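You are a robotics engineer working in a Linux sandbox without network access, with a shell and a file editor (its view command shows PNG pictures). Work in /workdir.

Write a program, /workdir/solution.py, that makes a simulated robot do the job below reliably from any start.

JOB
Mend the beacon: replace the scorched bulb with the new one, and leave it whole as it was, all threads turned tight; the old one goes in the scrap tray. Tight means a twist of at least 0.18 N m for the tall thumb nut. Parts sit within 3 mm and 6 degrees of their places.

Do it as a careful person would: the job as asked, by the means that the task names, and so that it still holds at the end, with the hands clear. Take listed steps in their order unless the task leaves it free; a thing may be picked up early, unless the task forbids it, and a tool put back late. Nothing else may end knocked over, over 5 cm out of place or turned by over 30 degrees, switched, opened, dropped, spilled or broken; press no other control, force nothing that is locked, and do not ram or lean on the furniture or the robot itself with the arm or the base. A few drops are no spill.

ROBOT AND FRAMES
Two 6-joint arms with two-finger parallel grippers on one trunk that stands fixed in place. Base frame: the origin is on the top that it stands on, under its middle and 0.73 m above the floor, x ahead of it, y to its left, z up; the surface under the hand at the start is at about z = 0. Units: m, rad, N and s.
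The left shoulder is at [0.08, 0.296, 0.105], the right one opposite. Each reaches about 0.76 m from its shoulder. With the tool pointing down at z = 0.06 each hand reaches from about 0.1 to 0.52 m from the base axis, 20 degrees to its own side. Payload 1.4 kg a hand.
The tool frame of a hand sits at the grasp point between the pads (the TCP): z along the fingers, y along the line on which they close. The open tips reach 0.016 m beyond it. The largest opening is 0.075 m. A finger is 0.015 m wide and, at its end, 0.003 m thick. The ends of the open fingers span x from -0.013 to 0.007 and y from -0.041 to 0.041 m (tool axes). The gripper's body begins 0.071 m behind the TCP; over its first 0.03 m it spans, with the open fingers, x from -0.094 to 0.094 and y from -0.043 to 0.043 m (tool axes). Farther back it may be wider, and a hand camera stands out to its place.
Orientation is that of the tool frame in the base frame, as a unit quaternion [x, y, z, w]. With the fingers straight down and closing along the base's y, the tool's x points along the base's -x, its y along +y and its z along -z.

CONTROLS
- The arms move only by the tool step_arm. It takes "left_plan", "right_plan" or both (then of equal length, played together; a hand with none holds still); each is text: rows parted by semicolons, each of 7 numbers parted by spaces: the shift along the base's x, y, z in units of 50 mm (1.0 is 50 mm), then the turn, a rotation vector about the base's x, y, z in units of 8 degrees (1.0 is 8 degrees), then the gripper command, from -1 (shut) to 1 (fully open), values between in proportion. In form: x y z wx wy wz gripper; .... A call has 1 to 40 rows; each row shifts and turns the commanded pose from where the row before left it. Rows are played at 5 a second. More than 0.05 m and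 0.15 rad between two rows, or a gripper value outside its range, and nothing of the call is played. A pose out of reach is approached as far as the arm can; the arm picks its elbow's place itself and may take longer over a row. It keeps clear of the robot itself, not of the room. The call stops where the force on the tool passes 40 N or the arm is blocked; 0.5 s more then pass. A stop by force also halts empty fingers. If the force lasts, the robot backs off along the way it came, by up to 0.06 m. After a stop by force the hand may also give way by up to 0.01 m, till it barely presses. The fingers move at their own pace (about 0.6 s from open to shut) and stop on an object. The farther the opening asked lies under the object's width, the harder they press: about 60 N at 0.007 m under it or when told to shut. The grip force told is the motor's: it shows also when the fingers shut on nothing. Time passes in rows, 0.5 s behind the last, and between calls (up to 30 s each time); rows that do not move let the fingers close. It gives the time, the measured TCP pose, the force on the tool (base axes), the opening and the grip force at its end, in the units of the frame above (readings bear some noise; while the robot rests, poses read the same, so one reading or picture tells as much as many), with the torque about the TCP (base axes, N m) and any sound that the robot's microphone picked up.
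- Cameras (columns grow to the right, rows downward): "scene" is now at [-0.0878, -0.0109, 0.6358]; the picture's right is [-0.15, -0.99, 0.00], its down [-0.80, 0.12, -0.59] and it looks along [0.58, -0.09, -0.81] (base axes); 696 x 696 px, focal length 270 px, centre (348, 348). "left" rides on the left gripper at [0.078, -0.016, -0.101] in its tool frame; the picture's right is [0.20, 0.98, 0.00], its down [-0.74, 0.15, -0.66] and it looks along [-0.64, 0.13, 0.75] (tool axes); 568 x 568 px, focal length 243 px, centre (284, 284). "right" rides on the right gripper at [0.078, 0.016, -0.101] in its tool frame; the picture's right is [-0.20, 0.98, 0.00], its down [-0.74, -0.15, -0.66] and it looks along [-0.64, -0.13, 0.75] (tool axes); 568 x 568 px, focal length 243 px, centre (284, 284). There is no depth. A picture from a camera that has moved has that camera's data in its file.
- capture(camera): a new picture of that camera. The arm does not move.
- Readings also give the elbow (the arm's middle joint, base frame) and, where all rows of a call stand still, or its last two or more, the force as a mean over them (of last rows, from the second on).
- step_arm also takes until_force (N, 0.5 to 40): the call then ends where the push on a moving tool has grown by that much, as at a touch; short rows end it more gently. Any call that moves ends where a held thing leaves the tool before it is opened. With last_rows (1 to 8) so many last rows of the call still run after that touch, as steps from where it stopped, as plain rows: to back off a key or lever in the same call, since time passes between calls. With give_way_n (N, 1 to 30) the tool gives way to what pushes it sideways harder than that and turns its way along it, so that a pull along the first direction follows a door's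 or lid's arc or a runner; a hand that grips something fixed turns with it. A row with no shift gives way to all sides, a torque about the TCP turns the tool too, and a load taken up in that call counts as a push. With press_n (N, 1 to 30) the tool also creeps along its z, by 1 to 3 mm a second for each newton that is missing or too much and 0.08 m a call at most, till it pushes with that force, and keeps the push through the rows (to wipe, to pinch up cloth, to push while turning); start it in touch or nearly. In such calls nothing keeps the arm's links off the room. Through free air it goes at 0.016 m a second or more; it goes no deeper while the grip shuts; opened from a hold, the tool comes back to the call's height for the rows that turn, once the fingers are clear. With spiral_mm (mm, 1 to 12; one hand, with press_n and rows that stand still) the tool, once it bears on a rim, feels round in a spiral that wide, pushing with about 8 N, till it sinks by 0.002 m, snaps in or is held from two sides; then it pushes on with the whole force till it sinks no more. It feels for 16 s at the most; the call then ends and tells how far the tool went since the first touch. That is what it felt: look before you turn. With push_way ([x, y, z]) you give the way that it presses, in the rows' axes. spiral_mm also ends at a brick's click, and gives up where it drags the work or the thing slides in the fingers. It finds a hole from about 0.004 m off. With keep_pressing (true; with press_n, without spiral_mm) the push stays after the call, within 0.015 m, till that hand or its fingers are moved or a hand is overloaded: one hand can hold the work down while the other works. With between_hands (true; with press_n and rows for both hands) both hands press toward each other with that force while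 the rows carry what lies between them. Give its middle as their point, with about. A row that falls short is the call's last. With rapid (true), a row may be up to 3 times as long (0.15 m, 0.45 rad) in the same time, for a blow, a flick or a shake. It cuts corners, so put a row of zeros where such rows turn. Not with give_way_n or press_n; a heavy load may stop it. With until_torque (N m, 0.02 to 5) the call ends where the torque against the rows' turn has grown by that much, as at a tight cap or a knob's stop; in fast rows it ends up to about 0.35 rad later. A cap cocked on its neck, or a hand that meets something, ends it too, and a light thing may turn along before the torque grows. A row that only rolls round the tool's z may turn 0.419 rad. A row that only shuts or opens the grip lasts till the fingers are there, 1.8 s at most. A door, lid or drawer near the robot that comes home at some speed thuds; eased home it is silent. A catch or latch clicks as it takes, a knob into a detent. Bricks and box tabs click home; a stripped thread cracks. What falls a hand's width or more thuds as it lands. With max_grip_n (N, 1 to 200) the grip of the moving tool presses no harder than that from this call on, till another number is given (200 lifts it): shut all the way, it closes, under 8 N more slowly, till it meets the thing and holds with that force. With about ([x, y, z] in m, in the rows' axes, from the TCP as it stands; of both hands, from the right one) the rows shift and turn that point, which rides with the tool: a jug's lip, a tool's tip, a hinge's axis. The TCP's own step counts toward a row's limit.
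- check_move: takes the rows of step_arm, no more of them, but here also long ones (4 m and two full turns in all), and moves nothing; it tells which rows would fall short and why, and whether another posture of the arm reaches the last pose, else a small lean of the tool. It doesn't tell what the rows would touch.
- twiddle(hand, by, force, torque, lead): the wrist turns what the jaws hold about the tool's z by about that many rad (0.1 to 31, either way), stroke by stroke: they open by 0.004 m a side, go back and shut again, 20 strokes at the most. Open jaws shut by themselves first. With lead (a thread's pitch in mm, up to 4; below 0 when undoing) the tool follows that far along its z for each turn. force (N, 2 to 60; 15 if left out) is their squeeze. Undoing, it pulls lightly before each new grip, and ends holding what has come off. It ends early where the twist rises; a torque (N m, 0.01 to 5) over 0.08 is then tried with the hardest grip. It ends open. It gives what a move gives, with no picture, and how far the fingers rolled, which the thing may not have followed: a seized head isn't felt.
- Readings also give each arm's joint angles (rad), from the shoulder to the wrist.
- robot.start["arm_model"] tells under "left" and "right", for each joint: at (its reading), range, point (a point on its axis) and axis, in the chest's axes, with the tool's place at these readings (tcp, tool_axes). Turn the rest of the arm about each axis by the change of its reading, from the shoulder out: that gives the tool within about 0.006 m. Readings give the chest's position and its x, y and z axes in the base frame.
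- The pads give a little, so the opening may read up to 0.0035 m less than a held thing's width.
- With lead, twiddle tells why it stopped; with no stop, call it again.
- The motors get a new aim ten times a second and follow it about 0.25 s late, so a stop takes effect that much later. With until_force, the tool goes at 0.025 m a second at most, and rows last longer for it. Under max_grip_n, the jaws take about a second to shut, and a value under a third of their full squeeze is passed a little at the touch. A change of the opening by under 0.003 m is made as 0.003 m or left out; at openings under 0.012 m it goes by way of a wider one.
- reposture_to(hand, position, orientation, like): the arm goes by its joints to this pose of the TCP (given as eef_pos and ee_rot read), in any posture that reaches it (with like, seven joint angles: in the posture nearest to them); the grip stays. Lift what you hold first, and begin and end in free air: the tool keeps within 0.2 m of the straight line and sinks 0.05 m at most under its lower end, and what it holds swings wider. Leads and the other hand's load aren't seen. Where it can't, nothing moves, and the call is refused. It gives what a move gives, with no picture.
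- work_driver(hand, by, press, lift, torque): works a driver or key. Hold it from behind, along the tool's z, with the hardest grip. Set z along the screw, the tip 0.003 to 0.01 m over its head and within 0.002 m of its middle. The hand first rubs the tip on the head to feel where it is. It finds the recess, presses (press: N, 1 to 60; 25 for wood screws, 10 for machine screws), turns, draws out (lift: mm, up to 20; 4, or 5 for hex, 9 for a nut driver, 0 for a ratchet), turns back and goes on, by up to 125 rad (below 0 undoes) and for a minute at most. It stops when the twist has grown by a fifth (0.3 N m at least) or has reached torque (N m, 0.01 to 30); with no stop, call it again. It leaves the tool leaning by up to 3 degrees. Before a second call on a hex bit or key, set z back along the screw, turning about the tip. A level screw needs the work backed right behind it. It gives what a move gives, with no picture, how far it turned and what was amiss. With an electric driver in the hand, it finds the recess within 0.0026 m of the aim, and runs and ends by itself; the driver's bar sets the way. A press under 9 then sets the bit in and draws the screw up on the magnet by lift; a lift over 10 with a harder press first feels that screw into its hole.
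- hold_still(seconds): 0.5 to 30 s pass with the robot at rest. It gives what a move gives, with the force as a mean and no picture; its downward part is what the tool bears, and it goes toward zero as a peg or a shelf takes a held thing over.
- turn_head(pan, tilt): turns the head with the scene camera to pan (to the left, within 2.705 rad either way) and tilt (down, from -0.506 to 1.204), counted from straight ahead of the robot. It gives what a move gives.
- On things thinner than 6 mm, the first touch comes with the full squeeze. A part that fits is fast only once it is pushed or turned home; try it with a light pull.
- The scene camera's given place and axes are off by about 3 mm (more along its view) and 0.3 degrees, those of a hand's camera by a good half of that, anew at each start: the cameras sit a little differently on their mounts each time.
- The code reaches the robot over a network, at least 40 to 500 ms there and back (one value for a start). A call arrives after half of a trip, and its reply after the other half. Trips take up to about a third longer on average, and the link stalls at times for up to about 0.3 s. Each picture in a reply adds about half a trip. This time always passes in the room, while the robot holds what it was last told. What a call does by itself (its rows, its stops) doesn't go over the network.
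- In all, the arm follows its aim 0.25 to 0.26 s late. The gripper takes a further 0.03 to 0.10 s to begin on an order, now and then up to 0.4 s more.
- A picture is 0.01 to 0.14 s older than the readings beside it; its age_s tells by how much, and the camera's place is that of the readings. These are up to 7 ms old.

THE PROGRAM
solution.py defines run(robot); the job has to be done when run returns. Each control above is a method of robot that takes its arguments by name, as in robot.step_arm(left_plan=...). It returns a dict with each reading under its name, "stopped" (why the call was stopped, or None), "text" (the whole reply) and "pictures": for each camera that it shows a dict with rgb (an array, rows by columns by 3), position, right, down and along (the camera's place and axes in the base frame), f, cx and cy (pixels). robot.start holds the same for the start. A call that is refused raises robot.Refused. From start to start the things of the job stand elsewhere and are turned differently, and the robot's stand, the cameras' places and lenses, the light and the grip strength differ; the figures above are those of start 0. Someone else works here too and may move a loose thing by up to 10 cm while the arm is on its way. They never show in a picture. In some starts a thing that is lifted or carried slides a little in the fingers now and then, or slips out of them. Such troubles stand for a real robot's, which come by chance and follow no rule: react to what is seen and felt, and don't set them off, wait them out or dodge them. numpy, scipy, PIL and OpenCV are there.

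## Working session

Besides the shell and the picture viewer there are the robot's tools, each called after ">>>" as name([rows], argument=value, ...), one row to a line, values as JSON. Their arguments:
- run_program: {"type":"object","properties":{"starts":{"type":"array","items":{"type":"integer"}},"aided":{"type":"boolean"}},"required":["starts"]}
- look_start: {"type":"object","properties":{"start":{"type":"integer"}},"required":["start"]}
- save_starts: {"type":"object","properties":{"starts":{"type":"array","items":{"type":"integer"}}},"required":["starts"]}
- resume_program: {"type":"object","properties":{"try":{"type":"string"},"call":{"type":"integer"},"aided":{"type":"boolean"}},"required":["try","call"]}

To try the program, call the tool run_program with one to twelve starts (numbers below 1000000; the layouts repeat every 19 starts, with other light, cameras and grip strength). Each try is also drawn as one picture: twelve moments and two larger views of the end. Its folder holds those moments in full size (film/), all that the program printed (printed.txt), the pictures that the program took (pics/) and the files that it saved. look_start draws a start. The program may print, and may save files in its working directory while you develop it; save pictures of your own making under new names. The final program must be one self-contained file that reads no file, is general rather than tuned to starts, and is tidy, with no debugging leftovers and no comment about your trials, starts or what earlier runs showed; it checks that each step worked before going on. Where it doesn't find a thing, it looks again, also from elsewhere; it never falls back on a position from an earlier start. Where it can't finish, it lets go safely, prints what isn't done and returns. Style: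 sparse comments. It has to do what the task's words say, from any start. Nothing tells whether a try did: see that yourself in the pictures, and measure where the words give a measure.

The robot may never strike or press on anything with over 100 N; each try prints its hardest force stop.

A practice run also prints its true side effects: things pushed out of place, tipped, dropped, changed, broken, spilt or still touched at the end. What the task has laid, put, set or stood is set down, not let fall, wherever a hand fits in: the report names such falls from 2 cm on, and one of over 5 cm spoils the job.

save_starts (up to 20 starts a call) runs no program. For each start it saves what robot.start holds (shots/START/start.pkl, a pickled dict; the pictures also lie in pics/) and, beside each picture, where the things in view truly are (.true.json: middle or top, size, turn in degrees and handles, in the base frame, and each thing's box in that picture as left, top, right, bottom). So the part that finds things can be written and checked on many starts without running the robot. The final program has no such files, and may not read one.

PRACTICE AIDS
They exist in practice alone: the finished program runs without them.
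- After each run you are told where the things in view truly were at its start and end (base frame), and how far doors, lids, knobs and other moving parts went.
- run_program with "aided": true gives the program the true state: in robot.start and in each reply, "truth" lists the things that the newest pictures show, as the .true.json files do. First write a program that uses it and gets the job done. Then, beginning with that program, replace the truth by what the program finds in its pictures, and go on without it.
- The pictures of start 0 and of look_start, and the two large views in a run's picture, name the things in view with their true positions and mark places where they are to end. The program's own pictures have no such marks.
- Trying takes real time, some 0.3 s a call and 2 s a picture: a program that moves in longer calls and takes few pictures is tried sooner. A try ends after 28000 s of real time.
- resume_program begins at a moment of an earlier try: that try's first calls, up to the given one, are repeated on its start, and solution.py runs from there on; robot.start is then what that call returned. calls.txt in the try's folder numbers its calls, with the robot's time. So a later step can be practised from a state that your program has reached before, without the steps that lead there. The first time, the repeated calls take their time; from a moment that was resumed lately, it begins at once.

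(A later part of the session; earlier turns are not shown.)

>>> run_program(starts=[96,97,98,99,100,101,102,103,104,105,106,107], aided=true)

```text
start 96: the program ran to its end; ended at 2166 s after 697 calls; force stops 0; side effects: none; picture: runs/032_start96/film.png
truly, at the start (base frame, m): red lens middle [0.29, 0.01, 0.055], turned -90.0 degrees; wire guard middle [0.29, 0.01, 0.067], turned -90.0 degrees; new bulb middle [0.205, 0.045, 0.01], turned 131.0 degrees; tall thumb nut middle [0.29, 0.074, 0.049], turned -90.0 degrees; tall thumb nut middle [0.29, -0.054, 0.049], turned -90.0 degrees; scrap tray inside top [0.266, -0.147, 0.004], turned 168.0 degrees; standby battery middle [0.39, 0.405, 0.029], turned -90.0 degrees; standby battery middle [0.39, 0.465, 0.029], turned -90.0 degrees; red clamp bar middle [0.275, 0.425, 0.005], turned -90.0 degrees; scrap tray middle [0.266, -0.147, 0.013], turned 168.0 degrees; clear fuse cover middle [0.185, 0.43, 0.015], turned -90.0 degrees; leaflet middle [0.488, 0.026, 0.133], turned -91.0 degrees; brass thumb nut middle [0.185, 0.53, 0.009], turned 90.0 degrees; brass thumb nut middle [0.185, 0.59, 0.009], turned 90.0 degrees; leaflet middle [0.579, 0.7, 0.133], turned -90.0 degrees
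truly, at the end (base frame, m): red lens middle [0.29, 0.01, 0.055], turned -4.0 degrees; wire guard middle [0.289, 0.011, 0.067], turned -90.0 degrees; tall thumb nut middle [0.29, 0.074, 0.049], turned -83.0 degrees; tall thumb nut middle [0.29, -0.054, 0.049], turned -48.0 degrees; scorched bulb middle [0.269, -0.154, 0.024], turned -51.0 degrees; scrap tray inside top [0.265, -0.161, 0.004], turned 170.0 degrees; clear fuse cover middle [0.185, 0.43, 0.015], turned -90.0 degrees; red clamp bar middle [0.275, 0.425, 0.005], turned -90.0 degrees; scrap tray middle [0.265, -0.161, 0.013], turned 170.0 degrees; standby battery middle [0.39, 0.405, 0.029], turned -90.0 degrees; standby battery middle [0.39, 0.465, 0.029], turned -90.0 degrees; brass thumb nut middle [0.185, 0.53, 0.009], turned 90.0 degrees; brass thumb nut middle [0.185, 0.59, 0.009], turned 90.0 degrees; leaflet middle [0.488, 0.026, 0.133], turned -91.0 degrees
[0 0] == 0 find the things
[5 7] == 1 stand the new bulb up
[64 162] == 2 take off the thumb nut
[92 293] == 3 take off the thumb nut
[126 452] == 4 take off the guard
[143 497] == 5 take off the lens
[160 539] == 6 take off the diffuser
[177 577] == 7 put the scorched bulb in the tray
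[195 616] == 8 fit the new bulb
[225 690] == 9 fit the diffuser
[254 759] == 10 fit the lens
[263] INJECT drop lens (0.275,0.033,0.133 h-84 t12)
[265] bring the lens to the seat: injected
[315] bring the lens to the seat: the lens has moved
[344] INJECT drop lens (0.220,0.194,0.074 h67 t-28)
[346] bring the lens to the seat: injected
[433 1257] == 11 fit the guard
[442] INJECT drop guard (0.265,0.002,0.183 h-59 t17)
[444] bring the guard to the seat: injected
[459] bring the guard to the seat: the guard has moved
[470] bring the guard to the seat: the grip on the guard reads 0.0048 m
[483] bring the guard to the seat: the guard has moved
[494] bring the guard to the seat: the fingers met something at the guard
[502] bring the guard to the seat: the guard has moved
[546] bring the guard to the seat: the guard did not stay where it was put
[585 1793] == 12 fit and tighten a thumb nut
[642 1990] == 13 fit and tighten a thumb nut
[696 2160] == 14 withdraw the hands
[697 2166] done

start 97: the program ran to its end; ended at 1033 s after 400 calls; force stops 0; side effects: none; picture: runs/032_start97/film.png
truly, at the start (base frame, m): red lens middle [0.24, 0.01, 0.055], turned -90.0 degrees; wire guard middle [0.24, 0.01, 0.067], turned -90.0 degrees; new bulb middle [0.161, -0.125, 0.01], turned -11.0 degrees; tall thumb nut middle [0.24, 0.074, 0.049], turned -90.0 degrees; tall thumb nut middle [0.24, -0.054, 0.049], turned -90.0 degrees; scrap tray inside top [0.35, -0.19, 0.004], turned -90.0 degrees; standby battery middle [0.34, 0.405, 0.029], turned -90.0 degrees; scrap tray middle [0.35, -0.19, 0.013], turned -90.0 degrees; standby battery middle [0.34, 0.465, 0.029], turned -90.0 degrees; red clamp bar middle [0.225, 0.425, 0.005], turned -90.0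 degrees; clear fuse cover middle [0.135, 0.43, 0.015], turned -90.0 degrees; leaflet middle [0.516, -0.007, 0.133], turned -89.0 degrees; brass thumb nut middle [0.135, 0.53, 0.009], turned 90.0 degrees; brass thumb nut middle [0.135, 0.59, 0.009], turned 90.0 degrees; leaflet middle [0.529, 0.7, 0.133], turned -90.0 degrees
truly, at the end (base frame, m): clear diffuser middle [0.239, 0.011, 0.052], turned -90.0 degrees; red lens middle [0.163, -0.01, 0.026], turned 168.0 degrees; wire guard middle [0.332, 0.262, 0.036], turned 2.0 degrees; new bulb middle [0.24, 0.01, 0.048], turned -39.0 degrees; tall thumb nut middle [0.119, -0.059, 0.014], turned -117.0 degrees; tall thumb nut middle [0.319, 0.163, 0.014], turned -48.0 degrees; scorched bulb middle [0.354, -0.189, 0.024], turned -30.0 degrees; scrap tray inside top [0.35, -0.19, 0.004], turned -90.0 degrees; standby battery middle [0.34, 0.405, 0.029], turned -90.0 degrees; red clamp bar middle [0.225, 0.425, 0.005], turned -90.0 degrees; clear fuse cover middle [0.135, 0.43, 0.015], turned -90.0 degrees; scrap tray middle [0.35, -0.19, 0.013], turned -90.0 degrees; standby battery middle [0.34, 0.465, 0.029], turned -90.0 degrees; brass thumb nut middle [0.135, 0.53, 0.009], turned 90.0 degrees; brass thumb nut middle [0.135, 0.59, 0.009], turned 90.0 degrees; leaflet middle [0.516, -0.007, 0.133], turned -89.0 degrees
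[0 0] == 0 find the things
[5 7] == 1 stand the new bulb up
[36 84] == 2 take off the thumb nut
[74 226] == 3 take off the thumb nut
[103 349] == 4 take off the guard
[121 401] == 5 take off the lens
[130] INJECT drop lens (0.160,0.041,0.122 h-71 t17)
[132] bring the lens to the table: injected
[142 455] == 6 take off the diffuser
[159 486] == 7 put the scorched bulb in the tray
[177 525] == 8 fit the new bulb
[208 601] == 9 fit the diffuser
[231 652] == 10 fit the lens
[231] bring the lens to the seat: no hand can take the lens
[241] bring the lens to the seat: no hand can take the lens
[251] bring the lens to the seat: no hand can take the lens
[261] bring the lens to the seat: no hand can take the lens
[271] bring the lens to the seat: no hand can take the lens
[281] bring the lens to the seat: no hand can take the lens
[291] bring the lens to the seat: no hand can take the lens
[301] bring the lens to the seat: no hand can take the lens
[311] bring the lens to the seat: no hand can take the lens
[321] bring the lens to the seat: no hand can take the lens
[339] bring the lens to the seat: no hand can take the lens
[355] bring the lens to the seat: no hand can take the lens
[365] bring the lens to the seat: no hand can take the lens
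[375] bring the lens to the seat: no hand can take the lens
[385] bring the lens to the seat: no hand can take the lens
[395] bring the lens to the seat: no hand can take the lens
[399] Stopped: could not bring the lens to the seat

start 98: the program ran to its end; ended at 1895 s after 618 calls; force stops 0; side effects: none; picture: runs/032_start98/film.png
truly, at the start (base frame, m): red lens middle [0.163, 0.106, 0.055], turned -45.0 degrees; wire guard middle [0.163, 0.106, 0.067], turned -45.0 degrees; new bulb middle [0.29, 0.156, 0.01], turned 176.0 degrees; tall thumb nut middle [0.117, 0.151, 0.049], turned -45.0 degrees; tall thumb nut middle [0.208, 0.061, 0.049], turned -45.0 degrees; scrap tray inside top [0.382, 0.042, 0.004], turned -45.0 degrees; leaflet middle [0.389, 0.268, 0.133], turned -47.0 degrees; scrap tray middle [0.382, 0.042, 0.013], turned -45.0 degrees
truly, at the end (base frame, m): red lens middle [0.162, 0.105, 0.055], turned -45.0 degrees; wire guard middle [0.162, 0.107, 0.067], turned -45.0 degrees; tall thumb nut middle [0.117, 0.151, 0.049], turned -147.0 degrees; tall thumb nut middle [0.208, 0.061, 0.049], turned -28.0 degrees; scorched bulb middle [0.389, 0.042, 0.024], turned -37.0 degrees; scrap tray inside top [0.382, 0.042, 0.004], turned -45.0 degrees; leaflet middle [0.389, 0.268, 0.133], turned -47.0 degrees; scrap tray middle [0.382, 0.042, 0.013], turned -45.0 degrees; standby battery middle [-0.046, 0.456, 0.029], turned -45.0 degrees; standby battery middle [-0.088, 0.499, 0.029], turned -45.0 degrees
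[0 0] == 0 find the things
[5 6] == 1 stand the new bulb up
[33] bring the new bulb to the table: the right hand fell short
[72 189] == 2 take off the thumb nut
[100 317] == 3 take off the thumb nut
[131 482] == 4 take off the guard
[139] bring the guard to the table: no clear way for the left hand
[149 542] == 5 take off the lens
[167 593] == 6 take off the diffuser
[185 636] == 7 put the scorched bulb in the tray
[202 676] == 8 fit the new bulb
[214] INJECT drop new bulb (0.167,0.109,0.083 h-145 t15)
[216] bring the new bulb to the seat: injected
[230] bring the new bulb to the seat: the new bulb has moved
[318] INJECT drop new bulb (0.158,0.032,0.092 h-108 t11)
[320] bring the new bulb to the seat: injected
[405 1257] == 9 fit the diffuser
[432 1320] == 10 fit the lens
[460 1391] == 11 fit the guard
[484 1466] == 12 fit and tighten a thumb nut
[545 1673] == 13 fit and tighten a thumb nut
[553] INJECT drop thumb nut (0.275,0.143,0.067 h-104 t-1)
[555] bring the thumb nut to the seat: injected
[617 1891] == 14 withdraw the hands
[618 1895] done

start 99: the program ran to its end; ended at 974 s after 383 calls; force stops 0; side effects: none; picture: runs/032_start99/film.png
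truly, at the start (base frame, m): red lens middle [0.163, 0.106, 0.055], turned -45.0 degrees; wire guard middle [0.163, 0.106, 0.067], turned -45.0 degrees; new bulb middle [0.084, 0.043, 0.01], turned 72.0 degrees; tall thumb nut middle [0.117, 0.151, 0.049], turned -45.0 degrees; tall thumb nut middle [0.208, 0.061, 0.049], turned -45.0 degrees; scrap tray inside top [0.382, 0.042, 0.004], turned -45.0 degrees; leaflet middle [0.351, 0.301, 0.133], turned -45.0 degrees; scrap tray middle [0.382, 0.042, 0.013], turned -45.0 degrees; standby battery middle [-0.046, 0.456, 0.029], turned -45.0 degrees
truly, at the end (base frame, m): clear diffuser middle [0.162, 0.107, 0.052], turned -42.0 degrees; red lens middle [0.239, -0.183, 0.027], turned -38.0 degrees; wire guard middle [0.259, -0.057, 0.036], turned -16.0 degrees; new bulb middle [0.122, -0.055, 0.02], turned 150.0 degrees; tall thumb nut middle [0.222, 0.199, 0.014], turned 88.0 degrees; tall thumb nut middle [0.281, 0.14, 0.014], turned -72.0 degrees; scorched bulb middle [0.163, 0.106, 0.048], turned -45.0 degrees; scrap tray inside top [0.382, 0.042, 0.004], turned -45.0 degrees; leaflet middle [0.351, 0.301, 0.133], turned -45.0 degrees; standby battery middle [-0.046, 0.456, 0.029], turned -45.0 degrees; scrap tray middle [0.382, 0.042, 0.013], turned -45.0 degrees; standby battery middle [-0.088, 0.499, 0.029], turned -45.0 degrees; red clamp bar middle [-0.141, 0.389, 0.005], turned -45.0 degrees
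[0 0] == 0 find the things
[5 5] == 1 stand the new bulb up
[56] INJECT drop new bulb (0.201,-0.031,0.069 h37 t24)
[58] bring the new bulb to the table: injected
[85 212] == 2 take off the thumb nut
[113 336] == 3 take off the thumb nut
[143 486] == 4 take off the guard
[160 535] == 5 take off the lens
[178 586] == 6 take off the diffuser
[186] INJECT drop diffuser (0.164,0.104,0.120 h-25 t-0)
[188] bring the diffuser to the table: injected
[198 634] == 7 put the scorched bulb in the tray
[206] bring the scorched bulb to the tray: the grip on the scorched bulb reads 0.0318 m
[216] bring the scorched bulb to the tray: the fingers met something at the scorched bulb
[227] bring the scorched bulb to the tray: the grip on the scorched bulb reads 0.0322 m
[238] bring the scorched bulb to the tray: the grip on the scorched bulb reads 0.0322 m
[250] bring the scorched bulb to the tray: the grip on the scorched bulb reads 0.0322 m
[262] bring the scorched bulb to the tray: the grip on the scorched bulb reads 0.0326 m
[273] bring the scorched bulb to the tray: the grip on the scorched bulb reads 0.0326 m
[285] bring the scorched bulb to the tray: the grip on the scorched bulb reads 0.0326 m
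[297] bring the scorched bulb to the tray: the grip on the scorched bulb reads 0.0322 m
[309] bring the scorched bulb to the tray: the grip on the scorched bulb reads 0.0318 m
[321] bring the scorched bulb to the tray: the grip on the scorched bulb reads 0.0322 m
[332] bring the scorched bulb to the tray: the grip on the scorched bulb reads 0.0322 m
[343] bring the scorched bulb to the tray: the grip on the scorched bulb reads 0.0326 m
[355] bring the scorched bulb to the tray: the grip on the scorched bulb reads 0.0322 m
[366] bring the scorched bulb to the tray: the grip on the scorched bulb reads 0.0326 m
[378] bring the scorched bulb to the tray: the grip on the scorched bulb reads 0.0318 m
[382] Stopped: could not bring the scorched bulb to the tray

start 100: the program ran to its end; ended at 1351 s after 456 calls; force stops 0; side effects: none; picture: runs/032_start100/film.png
truly, at the start (base frame, m): red lens middle [0.34, 0.01, 0.055], turned -90.0 degrees; wire guard middle [0.34, 0.01, 0.067], turned -90.0 degrees; new bulb middle [0.169, 0.005, 0.01], turned 11.0 degrees; tall thumb nut middle [0.34, 0.074, 0.049], turned -90.0 degrees; tall thumb nut middle [0.34, -0.054, 0.049], turned -90.0 degrees; scrap tray inside top [0.45, -0.19, 0.004], turned -90.0 degrees; standby battery middle [0.44, 0.405, 0.029], turned -90.0 degrees; scrap tray middle [0.45, -0.19, 0.013], turned -90.0 degrees; red clamp bar middle [0.325, 0.425, 0.005], turned -90.0 degrees; standby battery middle [0.44, 0.465, 0.029], turned -90.0 degrees; brass thumb nut middle [0.235, 0.53, 0.009], turned 90.0 degrees; leaflet middle [0.626, 0.041, 0.133], turned -91.0 degrees; brass thumb nut middle [0.235, 0.59, 0.009], turned 90.0 degrees
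truly, at the end (base frame, m): red lens middle [0.339, 0.01, 0.055], turned -89.0 degrees; wire guard middle [0.339, 0.011, 0.067], turned -90.0 degrees; tall thumb nut middle [0.34, 0.074, 0.049], turned 158.0 degrees; tall thumb nut middle [0.34, -0.054, 0.049], turned -50.0 degrees; scorched bulb middle [0.458, -0.191, 0.024], turned -15.0 degrees; scrap tray inside top [0.45, -0.19, 0.004], turned -90.0 degrees; clear fuse cover middle [0.235, 0.43, 0.015], turned -90.0 degrees; red clamp bar middle [0.325, 0.425, 0.005], turned -90.0 degrees; standby battery middle [0.44, 0.405, 0.029], turned -90.0 degrees; brass thumb nut middle [0.235, 0.53, 0.009], turned 90.0 degrees; scrap tray middle [0.45, -0.19, 0.013], turned -90.0 degrees; standby battery middle [0.44, 0.465, 0.029], turned -90.0 degrees; brass thumb nut middle [0.235, 0.59, 0.009], turned 90.0 degrees
[0 0] == 0 find the things
[5 7] == 1 stand the new bulb up
[65 172] == 2 take off the thumb nut
[95 309] == 3 take off the thumb nut
[126 449] == 4 take off the guard
[143 496] == 5 take off the lens
[161 541] == 6 take off the diffuser
[179 581] == 7 put the scorched bulb in the tray
[197 623] == 8 fit the new bulb
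[221 678] == 9 fit the diffuser
[250 746] == 10 fit the lens
[254] bring the lens to the seat: the lens is no longer there
[277] INJECT drop lens (0.342,0.013,0.118 h-90 t20)
[279] bring the lens to the seat: injected
[311 877] == 11 fit the guard
[342 983] == 12 fit and tighten a thumb nut
[400 1168] == 13 fit and tighten a thumb nut
[455 1346] == 14 withdraw the hands
[456 1351] done

start 101: the program ran to its end; ended at 1597 s after 552 calls; force stops 0; side effects: none; picture: runs/032_start101/film.png
truly, at the start (base frame, m): red lens middle [0.29, 0.01, 0.055], turned -90.0 degrees; wire guard middle [0.29, 0.01, 0.067], turned -90.0 degrees; new bulb middle [0.235, 0.061, 0.01], turned 101.0 degrees; tall thumb nut middle [0.29, 0.074, 0.049], turned -90.0 degrees; tall thumb nut middle [0.29, -0.054, 0.049], turned -90.0 degrees; scrap tray inside top [0.4, -0.19, 0.004], turned -90.0 degrees; scrap tray middle [0.4, -0.19, 0.013], turned -90.0 degrees; leaflet middle [0.529, 0.112, 0.133], turned -77.0 degrees; standby battery middle [0.39, 0.405, 0.029], turned -90.0 degrees; red clamp bar middle [0.275, 0.425, 0.005], turned -90.0 degrees; standby battery middle [0.39, 0.465, 0.029], turned -90.0 degrees; clear fuse cover middle [0.185, 0.43, 0.015], turned -90.0 degrees; brass thumb nut middle [0.185, 0.53, 0.009], turned 90.0 degrees; brass thumb nut middle [0.185, 0.59, 0.009], turned 90.0 degrees
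truly, at the end (base frame, m): red lens middle [0.289, 0.01, 0.055], turned -90.0 degrees; wire guard middle [0.289, 0.011, 0.067], turned -90.0 degrees; tall thumb nut middle [0.29, 0.074, 0.049], turned -114.0 degrees; tall thumb nut middle [0.29, -0.054, 0.049], turned -63.0 degrees; scorched bulb middle [0.405, -0.191, 0.024], turned -23.0 degrees; scrap tray inside top [0.4, -0.19, 0.004], turned -90.0 degrees; clear fuse cover middle [0.185, 0.43, 0.015], turned -90.0 degrees; red clamp bar middle [0.275, 0.425, 0.005], turned -90.0 degrees; standby battery middle [0.39, 0.405, 0.029], turned -90.0 degrees; scrap tray middle [0.4, -0.19, 0.013], turned -90.0 degrees; standby battery middle [0.39, 0.465, 0.029], turned -90.0 degrees; brass thumb nut middle [0.185, 0.53, 0.009], turned 90.0 degrees; leaflet middle [0.529, 0.112, 0.133], turned -77.0 degrees; brass thumb nut middle [0.185, 0.59, 0.009], turned 90.0 degrees
[0 0] == 0 find the things
[5 7] == 1 stand the new bulb up
[84 220] == 2 take off the thumb nut
[113 348] == 3 take off the thumb nut
[147 499] == 4 take off the guard
[164 545] == 5 take off the lens
[177] INJECT drop lens (0.275,-0.183,0.077 h29 t16)
[179] bring the lens to the table: injected
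[189 607] == 6 take off the diffuser
[207 644] == 7 put the scorched bulb in the tray
[225 683] == 8 fit the new bulb
[256 756] == 9 fit the diffuser
[265] INJECT drop diffuser (0.316,0.279,0.061 h-5 t14)
[267] bring the diffuser to the seat: injected
[339] INJECT drop diffuser (0.221,0.084,0.099 h-36 t28)
[341] bring the diffuser to the seat: injected
[382 1060] == 10 fit the lens
[410 1130] == 11 fit the guard
[441 1233] == 12 fit and tighten a thumb nut
[495 1421] == 13 fit and tighten a thumb nut
[551 1591] == 14 withdraw the hands
[552 1597] done

start 102: the program ran to its end; ended at 1501 s after 521 calls; force stops 0; side effects: none; picture: runs/032_start102/film.png
truly, at the start (base frame, m): red lens middle [0.24, -0.04, 0.055], turned -90.0 degrees; wire guard middle [0.24, -0.04, 0.067], turned -90.0 degrees; new bulb middle [0.111, -0.016, 0.01], turned -155.0 degrees; tall thumb nut middle [0.24, 0.024, 0.049], turned -90.0 degrees; tall thumb nut middle [0.24, -0.104, 0.049], turned -90.0 degrees; scrap tray inside top [0.35, -0.24, 0.004], turned -90.0 degrees; scrap tray middle [0.35, -0.24, 0.013], turned -90.0 degrees; standby battery middle [0.34, 0.355, 0.029], turned -90.0 degrees; standby battery middle [0.34, 0.415, 0.029], turned -90.0 degrees; red clamp bar middle [0.225, 0.375, 0.005], turned -90.0 degrees; brass thumb nut middle [0.135, 0.48, 0.009], turned 90.0 degrees; leaflet middle [0.459, 0.06, 0.133], turned -85.0 degrees; brass thumb nut middle [0.135, 0.54, 0.009], turned 90.0 degrees; leaflet middle [0.529, 0.65, 0.133], turned -90.0 degrees
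truly, at the end (base frame, m): red lens middle [0.24, -0.04, 0.055], turned -86.0 degrees; wire guard middle [0.24, -0.04, 0.067], turned -90.0 degrees; tall thumb nut middle [0.24, 0.024, 0.049], turned 113.0 degrees; tall thumb nut middle [0.24, -0.104, 0.049], turned -86.0 degrees; scorched bulb middle [0.348, -0.234, 0.024], turned -32.0 degrees; scrap tray inside top [0.35, -0.24, 0.004], turned -90.0 degrees; standby battery middle [0.34, 0.355, 0.029], turned -90.0 degrees; red clamp bar middle [0.225, 0.375, 0.005], turned -90.0 degrees; scrap tray middle [0.35, -0.24, 0.013], turned -90.0 degrees; clear fuse cover middle [0.135, 0.38, 0.015], turned -90.0 degrees; standby battery middle [0.34, 0.415, 0.029], turned -90.0 degrees; brass thumb nut middle [0.135, 0.48, 0.009], turned 90.0 degrees; brass thumb nut middle [0.135, 0.54, 0.009], turned 90.0 degrees; leaflet middle [0.459, 0.06, 0.133], turned -85.0 degrees
[0 0] == 0 find the things
[5 6] == 1 stand the new bulb up
[50] bring the new bulb to the table: the right arm would come too near the robot
[89 248] == 2 take off the thumb nut
[119 387] == 3 take off the thumb nut
[147 504] == 4 take off the guard
[165 552] == 5 take off the lens
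[174] INJECT drop lens (0.239,-0.036,0.113 h-40 t15)
[176] bring the lens to the table: injected
[203 640] == 6 take off the diffuser
[221 683] == 7 put the scorched bulb in the tray
[231] INJECT drop scorched bulb (0.278,-0.082,0.103 h-39 t1)
[233] bring the scorched bulb to the tray: injected
[264 778] == 8 fit the new bulb
[294 856] == 9 fit the diffuser
[322 919] == 10 fit the lens
[375 1060] == 11 fit the guard
[403 1142] == 12 fit and tighten a thumb nut
[463 1317] == 13 fit and tighten a thumb nut
[520 1497] == 14 withdraw the hands
[521 1500] done

start 103: the program ran to its end; ended at 1825 s after 528 calls; force stops 0; side effects: none; picture: runs/032_start103/film.png
truly, at the start (base frame, m): red lens middle [0.24, 0.01, 0.055], turned -90.0 degrees; wire guard middle [0.24, 0.01, 0.067], turned -90.0 degrees; new bulb middle [0.331, 0.21, 0.01], turned -94.0 degrees; tall thumb nut middle [0.24, 0.074, 0.049], turned -90.0 degrees; tall thumb nut middle [0.24, -0.054, 0.049], turned -90.0 degrees; scrap tray inside top [0.35, -0.19, 0.004], turned -90.0 degrees; standby battery middle [0.34, 0.405, 0.029], turned -90.0 degrees; scrap tray middle [0.35, -0.19, 0.013], turned -90.0 degrees; standby battery middle [0.34, 0.465, 0.029], turned -90.0 degrees; red clamp bar middle [0.225, 0.425, 0.005], turned -90.0 degrees; clear fuse cover middle [0.135, 0.43, 0.015], turned -90.0 degrees; leaflet middle [0.529, 0.01, 0.133], turned -90.0 degrees; brass thumb nut middle [0.135, 0.53, 0.009], turned 90.0 degrees; brass thumb nut middle [0.135, 0.59, 0.009], turned 90.0 degrees; leaflet middle [0.529, 0.7, 0.133], turned -90.0 degrees
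truly, at the end (base frame, m): red lens middle [0.241, 0.009, 0.055], turned -90.0 degrees; wire guard middle [0.24, 0.009, 0.067], turned -89.0 degrees; tall thumb nut middle [0.24, 0.074, 0.049], turned 162.0 degrees; tall thumb nut middle [0.24, -0.054, 0.049], turned -63.0 degrees; scorched bulb middle [0.357, -0.186, 0.024], turned -20.0 degrees; scrap tray inside top [0.35, -0.19, 0.004], turned -90.0 degrees; standby battery middle [0.34, 0.405, 0.029], turned -90.0 degrees; red clamp bar middle [0.225, 0.425, 0.005], turned -90.0 degrees; clear fuse cover middle [0.135, 0.43, 0.015], turned -90.0 degrees; scrap tray middle [0.35, -0.19, 0.013], turned -90.0 degrees; standby battery middle [0.34, 0.465, 0.029], turned -90.0 degrees; brass thumb nut middle [0.135, 0.53, 0.009], turned 90.0 degrees; brass thumb nut middle [0.135, 0.59, 0.009], turned 90.0 degrees; leaflet middle [0.529, 0.01, 0.133], turned -90.0 degrees
[0 0] == 0 find the things
[5 7] == 1 stand the new bulb up
[94 296] == 2 take off the thumb nut
[123 426] == 3 take off the thumb nut
[152 552] == 4 take off the guard
[170 607] == 5 take off the lens
[187 650] == 6 take off the diffuser
[195] INJECT drop diffuser (0.242,0.010,0.080 h-90 t-0)
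[197] bring the diffuser to the table: injected
[210 694] == 7 put the scorched bulb in the tray
[228 734] == 8 fit the new bulb
[253 794] == 9 fit the diffuser
[256] bring the diffuser to the seat: the diffuser is no longer there
[287 871] == 10 fit the lens
[313 932] == 11 fit the guard
[322] INJECT drop guard (0.243,0.013,0.171 h-90 t14)
[324] bring the guard to the seat: injected
[373] INJECT drop guard (0.237,0.016,0.174 h-61 t19)
[375] bring the guard to the seat: injected
[414 1467] == 12 fit and tighten a thumb nut
[470 1643] == 13 fit and tighten a thumb nut
[527 1818] == 14 withdraw the hands
[528 1825] done

start 104: the program ran to its end; ended at 1238 s after 408 calls; force stops 0; side effects: none; picture: runs/032_start104/film.png
truly, at the start (base frame, m): red lens middle [0.24, 0.01, 0.055], turned -90.0 degrees; wire guard middle [0.24, 0.01, 0.067], turned -90.0 degrees; new bulb middle [0.134, 0.185, 0.01], turned -110.0 degrees; tall thumb nut middle [0.24, 0.074, 0.049], turned -90.0 degrees; tall thumb nut middle [0.24, -0.054, 0.049], turned -90.0 degrees; scrap tray inside top [0.35, -0.19, 0.004], turned -90.0 degrees; standby battery middle [0.34, 0.405, 0.029], turned -90.0 degrees; scrap tray middle [0.35, -0.19, 0.013], turned -90.0 degrees; leaflet middle [0.411, 0.138, 0.133], turned -95.0 degrees; red clamp bar middle [0.225, 0.425, 0.005], turned -90.0 degrees; standby battery middle [0.34, 0.465, 0.029], turned -90.0 degrees; clear fuse cover middle [0.135, 0.43, 0.015], turned -90.0 degrees; brass thumb nut middle [0.135, 0.53, 0.009], turned 90.0 degrees; brass thumb nut middle [0.135, 0.59, 0.009], turned 90.0 degrees
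truly, at the end (base frame, m): red lens middle [0.239, 0.01, 0.055], turned -90.0 degrees; wire guard middle [0.241, 0.01, 0.067], turned -90.0 degrees; tall thumb nut middle [0.24, 0.074, 0.049], turned 149.0 degrees; tall thumb nut middle [0.24, -0.054, 0.049], turned -61.0 degrees; scorched bulb middle [0.354, -0.19, 0.024], turned -29.0 degrees; scrap tray inside top [0.35, -0.19, 0.004], turned -90.0 degrees; standby battery middle [0.34, 0.405, 0.029], turned -90.0 degrees; red clamp bar middle [0.225, 0.425, 0.005], turned -90.0 degrees; clear fuse cover middle [0.135, 0.43, 0.015], turned -90.0 degrees; leaflet middle [0.411, 0.138, 0.133], turned -95.0 degrees; scrap tray middle [0.35, -0.19, 0.013], turned -90.0 degrees; standby battery middle [0.34, 0.465, 0.029], turned -90.0 degrees; brass thumb nut middle [0.135, 0.53, 0.009], turned 90.0 degrees; brass thumb nut middle [0.135, 0.59, 0.009], turned 90.0 degrees
[0 0] == 0 find the things
[5 6] == 1 stand the new bulb up
[46 112] == 2 take off the thumb nut
[74 236] == 3 take off the thumb nut
[103 365] == 4 take off the guard
[121 419] == 5 take off the lens
[139 467] == 6 take off the diffuser
[156 505] == 7 put the scorched bulb in the tray
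[173 542] == 8 fit the new bulb
[203 621] == 9 fit the diffuser
[231 686] == 10 fit the lens
[259 759] == 11 fit the guard
[293 872] == 12 fit and tighten a thumb nut
[350 1056] == 13 fit and tighten a thumb nut
[407 1231] == 14 withdraw the hands
[408 1238] done

start 105: the program ran to its end; ended at 1337 s after 471 calls; force stops 0; side effects: none; picture: runs/032_start105/film.png
truly, at the start (base frame, m): red lens middle [0.24, 0.01, 0.055], turned -90.0 degrees; wire guard middle [0.24, 0.01, 0.067], turned -90.0 degrees; new bulb middle [0.137, -0.07, 0.01], turned 115.0 degrees; tall thumb nut middle [0.24, 0.074, 0.049], turned -90.0 degrees; tall thumb nut middle [0.24, -0.054, 0.049], turned -90.0 degrees; scrap tray inside top [0.35, -0.19, 0.004], turned -90.0 degrees; standby battery middle [0.34, 0.405, 0.029], turned -90.0 degrees; scrap tray middle [0.35, -0.19, 0.013], turned -90.0 degrees; standby battery middle [0.34, 0.465, 0.029], turned -90.0 degrees; red clamp bar middle [0.225, 0.425, 0.005], turned -90.0 degrees; leaflet middle [0.516, -0.042, 0.133], turned -88.0 degrees; clear fuse cover middle [0.135, 0.43, 0.015], turned -90.0 degrees; brass thumb nut middle [0.135, 0.53, 0.009], turned 90.0 degrees; brass thumb nut middle [0.135, 0.59, 0.009], turned 90.0 degrees; leaflet middle [0.529, 0.7, 0.133], turned -90.0 degrees
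truly, at the end (base frame, m): red lens middle [0.24, 0.01, 0.055], turned -90.0 degrees; wire guard middle [0.239, 0.011, 0.067], turned -90.0 degrees; tall thumb nut middle [0.24, 0.074, 0.049], turned 168.0 degrees; tall thumb nut middle [0.24, -0.054, 0.049], turned -55.0 degrees; scorched bulb middle [0.352, -0.181, 0.024], turned -38.0 degrees; scrap tray inside top [0.35, -0.19, 0.004], turned -90.0 degrees; standby battery middle [0.34, 0.405, 0.029], turned -90.0 degrees; red clamp bar middle [0.225, 0.425, 0.005], turned -90.0 degrees; clear fuse cover middle [0.135, 0.43, 0.015], turned -90.0 degrees; scrap tray middle [0.35, -0.19, 0.013], turned -90.0 degrees; standby battery middle [0.34, 0.465, 0.029], turned -90.0 degrees; brass thumb nut middle [0.135, 0.53, 0.009], turned 90.0 degrees; brass thumb nut middle [0.135, 0.59, 0.009], turned 90.0 degrees; leaflet middle [0.516, -0.042, 0.133], turned -88.0 degrees
[0 0] == 0 find the things
[5 6] == 1 stand the new bulb up
[64 164] == 2 take off the thumb nut
[92 286] == 3 take off the thumb nut
[121 412] == 4 take off the guard
[139 467] == 5 take off the lens
[157 514] == 6 take off the diffuser
[175 553] == 7 put the scorched bulb in the tray
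[193 590] == 8 fit the new bulb
[223 666] == 9 fit the diffuser
[235] INJECT drop diffuser (0.241,0.013,0.110 h-89 t15)
[237] bring the diffuser to the seat: injected
[277 786] == 10 fit the lens
[306 853] == 11 fit the guard
[333 941] == 12 fit and tighten a thumb nut
[346] INJECT drop thumb nut (0.237,0.075,0.077 h130 t-1)
[348] bring the thumb nut to the seat: injected
[412 1150] == 13 fit and tighten a thumb nut
[470 1331] == 14 withdraw the hands
[471 1337] done

start 106: the program ran to its end; ended at 1495 s after 502 calls; force stops 0; side effects: none; picture: runs/032_start106/film.png
truly, at the start (base frame, m): red lens middle [0.34, 0.01, 0.055], turned -90.0 degrees; wire guard middle [0.34, 0.01, 0.067], turned -90.0 degrees; new bulb middle [0.092, 0.041, 0.01], turned 46.0 degrees; tall thumb nut middle [0.34, 0.074, 0.049], turned -90.0 degrees; tall thumb nut middle [0.34, -0.054, 0.049], turned -90.0 degrees; scrap tray inside top [0.45, -0.19, 0.004], turned -90.0 degrees; standby battery middle [0.44, 0.405, 0.029], turned -90.0 degrees; scrap tray middle [0.45, -0.19, 0.013], turned -90.0 degrees; red clamp bar middle [0.325, 0.425, 0.005], turned -90.0 degrees; standby battery middle [0.44, 0.465, 0.029], turned -90.0 degrees; brass thumb nut middle [0.235, 0.53, 0.009], turned 90.0 degrees; leaflet middle [0.614, 0.03, 0.133], turned -88.0 degrees; brass thumb nut middle [0.235, 0.59, 0.009], turned 90.0 degrees
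truly, at the end (base frame, m): red lens middle [0.34, 0.01, 0.055], turned -90.0 degrees; wire guard middle [0.339, 0.011, 0.067], turned -90.0 degrees; tall thumb nut middle [0.34, 0.074, 0.049], turned -166.0 degrees; tall thumb nut middle [0.34, -0.054, 0.049], turned 30.0 degrees; scorched bulb middle [0.458, -0.192, 0.024], turned -55.0 degrees; scrap tray inside top [0.45, -0.19, 0.004], turned -90.0 degrees; clear fuse cover middle [0.235, 0.43, 0.015], turned -90.0 degrees; red clamp bar middle [0.325, 0.425, 0.005], turned -90.0 degrees; standby battery middle [0.44, 0.405, 0.029], turned -90.0 degrees; brass thumb nut middle [0.235, 0.53, 0.009], turned 90.0 degrees; standby battery middle [0.44, 0.465, 0.029], turned -90.0 degrees; scrap tray middle [0.45, -0.19, 0.013], turned -90.0 degrees; brass thumb nut middle [0.235, 0.59, 0.009], turned 90.0 degrees
[0 0] == 0 find the things
[5 7] == 1 stand the new bulb up
[28] INJECT drop new bulb (0.139,0.049,0.050 h-8 t4)
[30] bring the new bulb to the table: injected
[59] INJECT drop new bulb (0.202,0.007,0.066 h55 t39)
[61] bring the new bulb to the table: injected
[106 278] == 2 take off the thumb nut
[140 427] == 3 take off the thumb nut
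[175 578] == 4 take off the guard
[192 625] == 5 take off the lens
[201] INJECT drop lens (0.337,0.010,0.125 h20 t14)
[203] bring the lens to the table: injected
[230 717] == 6 take off the diffuser
[248 758] == 7 put the scorched bulb in the tray
[266 799] == 8 fit the new bulb
[296 874] == 9 fit the diffuser
[326 949] == 10 fit the lens
[356 1025] == 11 fit the guard
[387 1127] == 12 fit and tighten a thumb nut
[444 1312] == 13 fit and tighten a thumb nut
[501 1490] == 14 withdraw the hands
[502 1495] done

start 107: the program ran to its end; ended at 1845 s after 326 calls; force stops 0; side effects: none; picture: runs/032_start107/film.png
truly, at the start (base frame, m): red lens middle [0.24, 0.01, 0.055], turned -90.0 degrees; wire guard middle [0.24, 0.01, 0.067], turned -90.0 degrees; new bulb middle [0.115, -0.052, 0.01], turned 66.0 degrees; tall thumb nut middle [0.24, 0.074, 0.049], turned -90.0 degrees; tall thumb nut middle [0.24, -0.054, 0.049], turned -90.0 degrees; scrap tray inside top [0.35, -0.19, 0.004], turned -90.0 degrees; standby battery middle [0.34, 0.405, 0.029], turned -90.0 degrees; scrap tray middle [0.35, -0.19, 0.013], turned -90.0 degrees; standby battery middle [0.34, 0.465, 0.029], turned -90.0 degrees; red clamp bar middle [0.225, 0.425, 0.005], turned -90.0 degrees; clear fuse cover middle [0.135, 0.43, 0.015], turned -90.0 degrees; leaflet middle [0.519, -0.009, 0.133], turned -92.0 degrees; brass thumb nut middle [0.135, 0.53, 0.009], turned 90.0 degrees; brass thumb nut middle [0.135, 0.59, 0.009], turned 90.0 degrees; leaflet middle [0.529, 0.7, 0.133], turned -90.0 degrees
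truly, at the end (base frame, m): red lens middle [0.239, 0.011, 0.055], turned -90.0 degrees; wire guard middle [0.399, 0.053, 0.03], turned -108.0 degrees; new bulb middle [0.119, -0.012, 0.02], turned -94.0 degrees; tall thumb nut middle [0.121, 0.061, 0.014], turned -100.0 degrees; tall thumb nut middle [0.319, 0.162, 0.014], turned -54.0 degrees; scrap tray inside top [0.35, -0.19, 0.004], turned -90.0 degrees; standby battery middle [0.34, 0.405, 0.029], turned -90.0 degrees; red clamp bar middle [0.225, 0.425, 0.005], turned -90.0 degrees; clear fuse cover middle [0.135, 0.43, 0.015], turned -90.0 degrees; scrap tray middle [0.35, -0.19, 0.013], turned -90.0 degrees; standby battery middle [0.34, 0.465, 0.029], turned -90.0 degrees; brass thumb nut middle [0.135, 0.53, 0.009], turned 90.0 degrees; brass thumb nut middle [0.135, 0.59, 0.009], turned 90.0 degrees; leaflet middle [0.519, -0.009, 0.133], turned -92.0 degrees
[0 0] == 0 find the things
[5 7] == 1 stand the new bulb up
[32] INJECT drop new bulb (0.125,0.069,0.020 h55 t0)
[34] bring the new bulb to the table: injected
[81] INJECT drop new bulb (0.116,0.056,0.065 h19 t-14)
[83] bring the new bulb to the table: injected
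[129 352] == 2 take off the thumb nut
[157 476] == 3 take off the thumb nut
[186 601] == 4 take off the guard
[196] INJECT drop guard (0.282,0.082,0.199 h-74 t20)
[198] bring the guard to the table: injected
[325] Stopped: the guard is not to be seen
```

```bash
cd /workdir; ls; wc -l src/*.py; cat build.py
```

```text
Ms.pkl
__pycache__
ba0.py
ba1.json
ba1.py
ba1_old.json
build.py
c1_0.pkl
c1_2.pkl
c1_3.pkl
c1_4.pkl
c1_6.pkl
cal0.py
cal2.pkl
dbg.py
dev.py
devlib.py
e1.py
e2.py
e3.py
ed.py
exp.py
final_031.py
fing.py
fit0.py
fr.py
g1001.pkl
g1001T.pkl
hook.py
idx.pkl
k0.py
k1.py
k2.py
k3.py
kin.py
meas.py
mont.py
p_a.txt
p_b.txt
pics
rec.pkl
rec.txt
rect.py
reg_g0.txt
runs
shots
show.py
solution.py
src
src_026
src_029
src_old
start0
state
t0.py
t1.py
t_63.py
t_75.py
t_77.py
t_acc.py
t_bulb.py
t_c1.py
t_c2.py
t_cal.py
t_g1.py
t_g2.py
t_g3.py
t_g4.py
t_gd.py
t_grip.py
t_mk.py
t_null.py
t_plan.py
t_plan2.py
t_rec.py
t_reg.py
t_scene.py
t_seat.py
t_sight.py
t_tour.py
t_tumble.py
t_v.py
t_x.py
tips.py
tr.sh
v
v1.py
wall.py
x_drop.py
x_grip.py
x_twist.py
x_views.py
  197 src/a_geom.py
  150 src/b_parts.py
  228 src/c_vision.py
  164 src/d_arm.py
  143 src/e_rig.py
  142 src/f_room.py
  257 src/g_eyes.py
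  169 src/h_plan.py
  575 src/i_job.py
   11 src/z_run.py
 2036 total
import glob,sys
s=''.join(open(f).read() for f in sorted(glob.glob('/workdir/src/[a-z]_*.py')))
if len(sys.argv)>1:
    o=dict(a.split('=') for a in sys.argv[2:])
    s=__import__('re').sub(r'(?m)^(        fit = wide if .*)$',r'\1; self.last = near, wide, fit',s)
    s+=open('/workdir/hook.py').read()+'\nRESUME=%r\nLAST=%r\n'%((o['try'],int(o['call'])) if 'try' in o else None,int(o['last']) if 'last' in o else None)
    if 'extra' in o: s+=open(o['extra']).read()
open('/workdir/solution.py','w').write(s);compile(s,'solution.py','exec')
```

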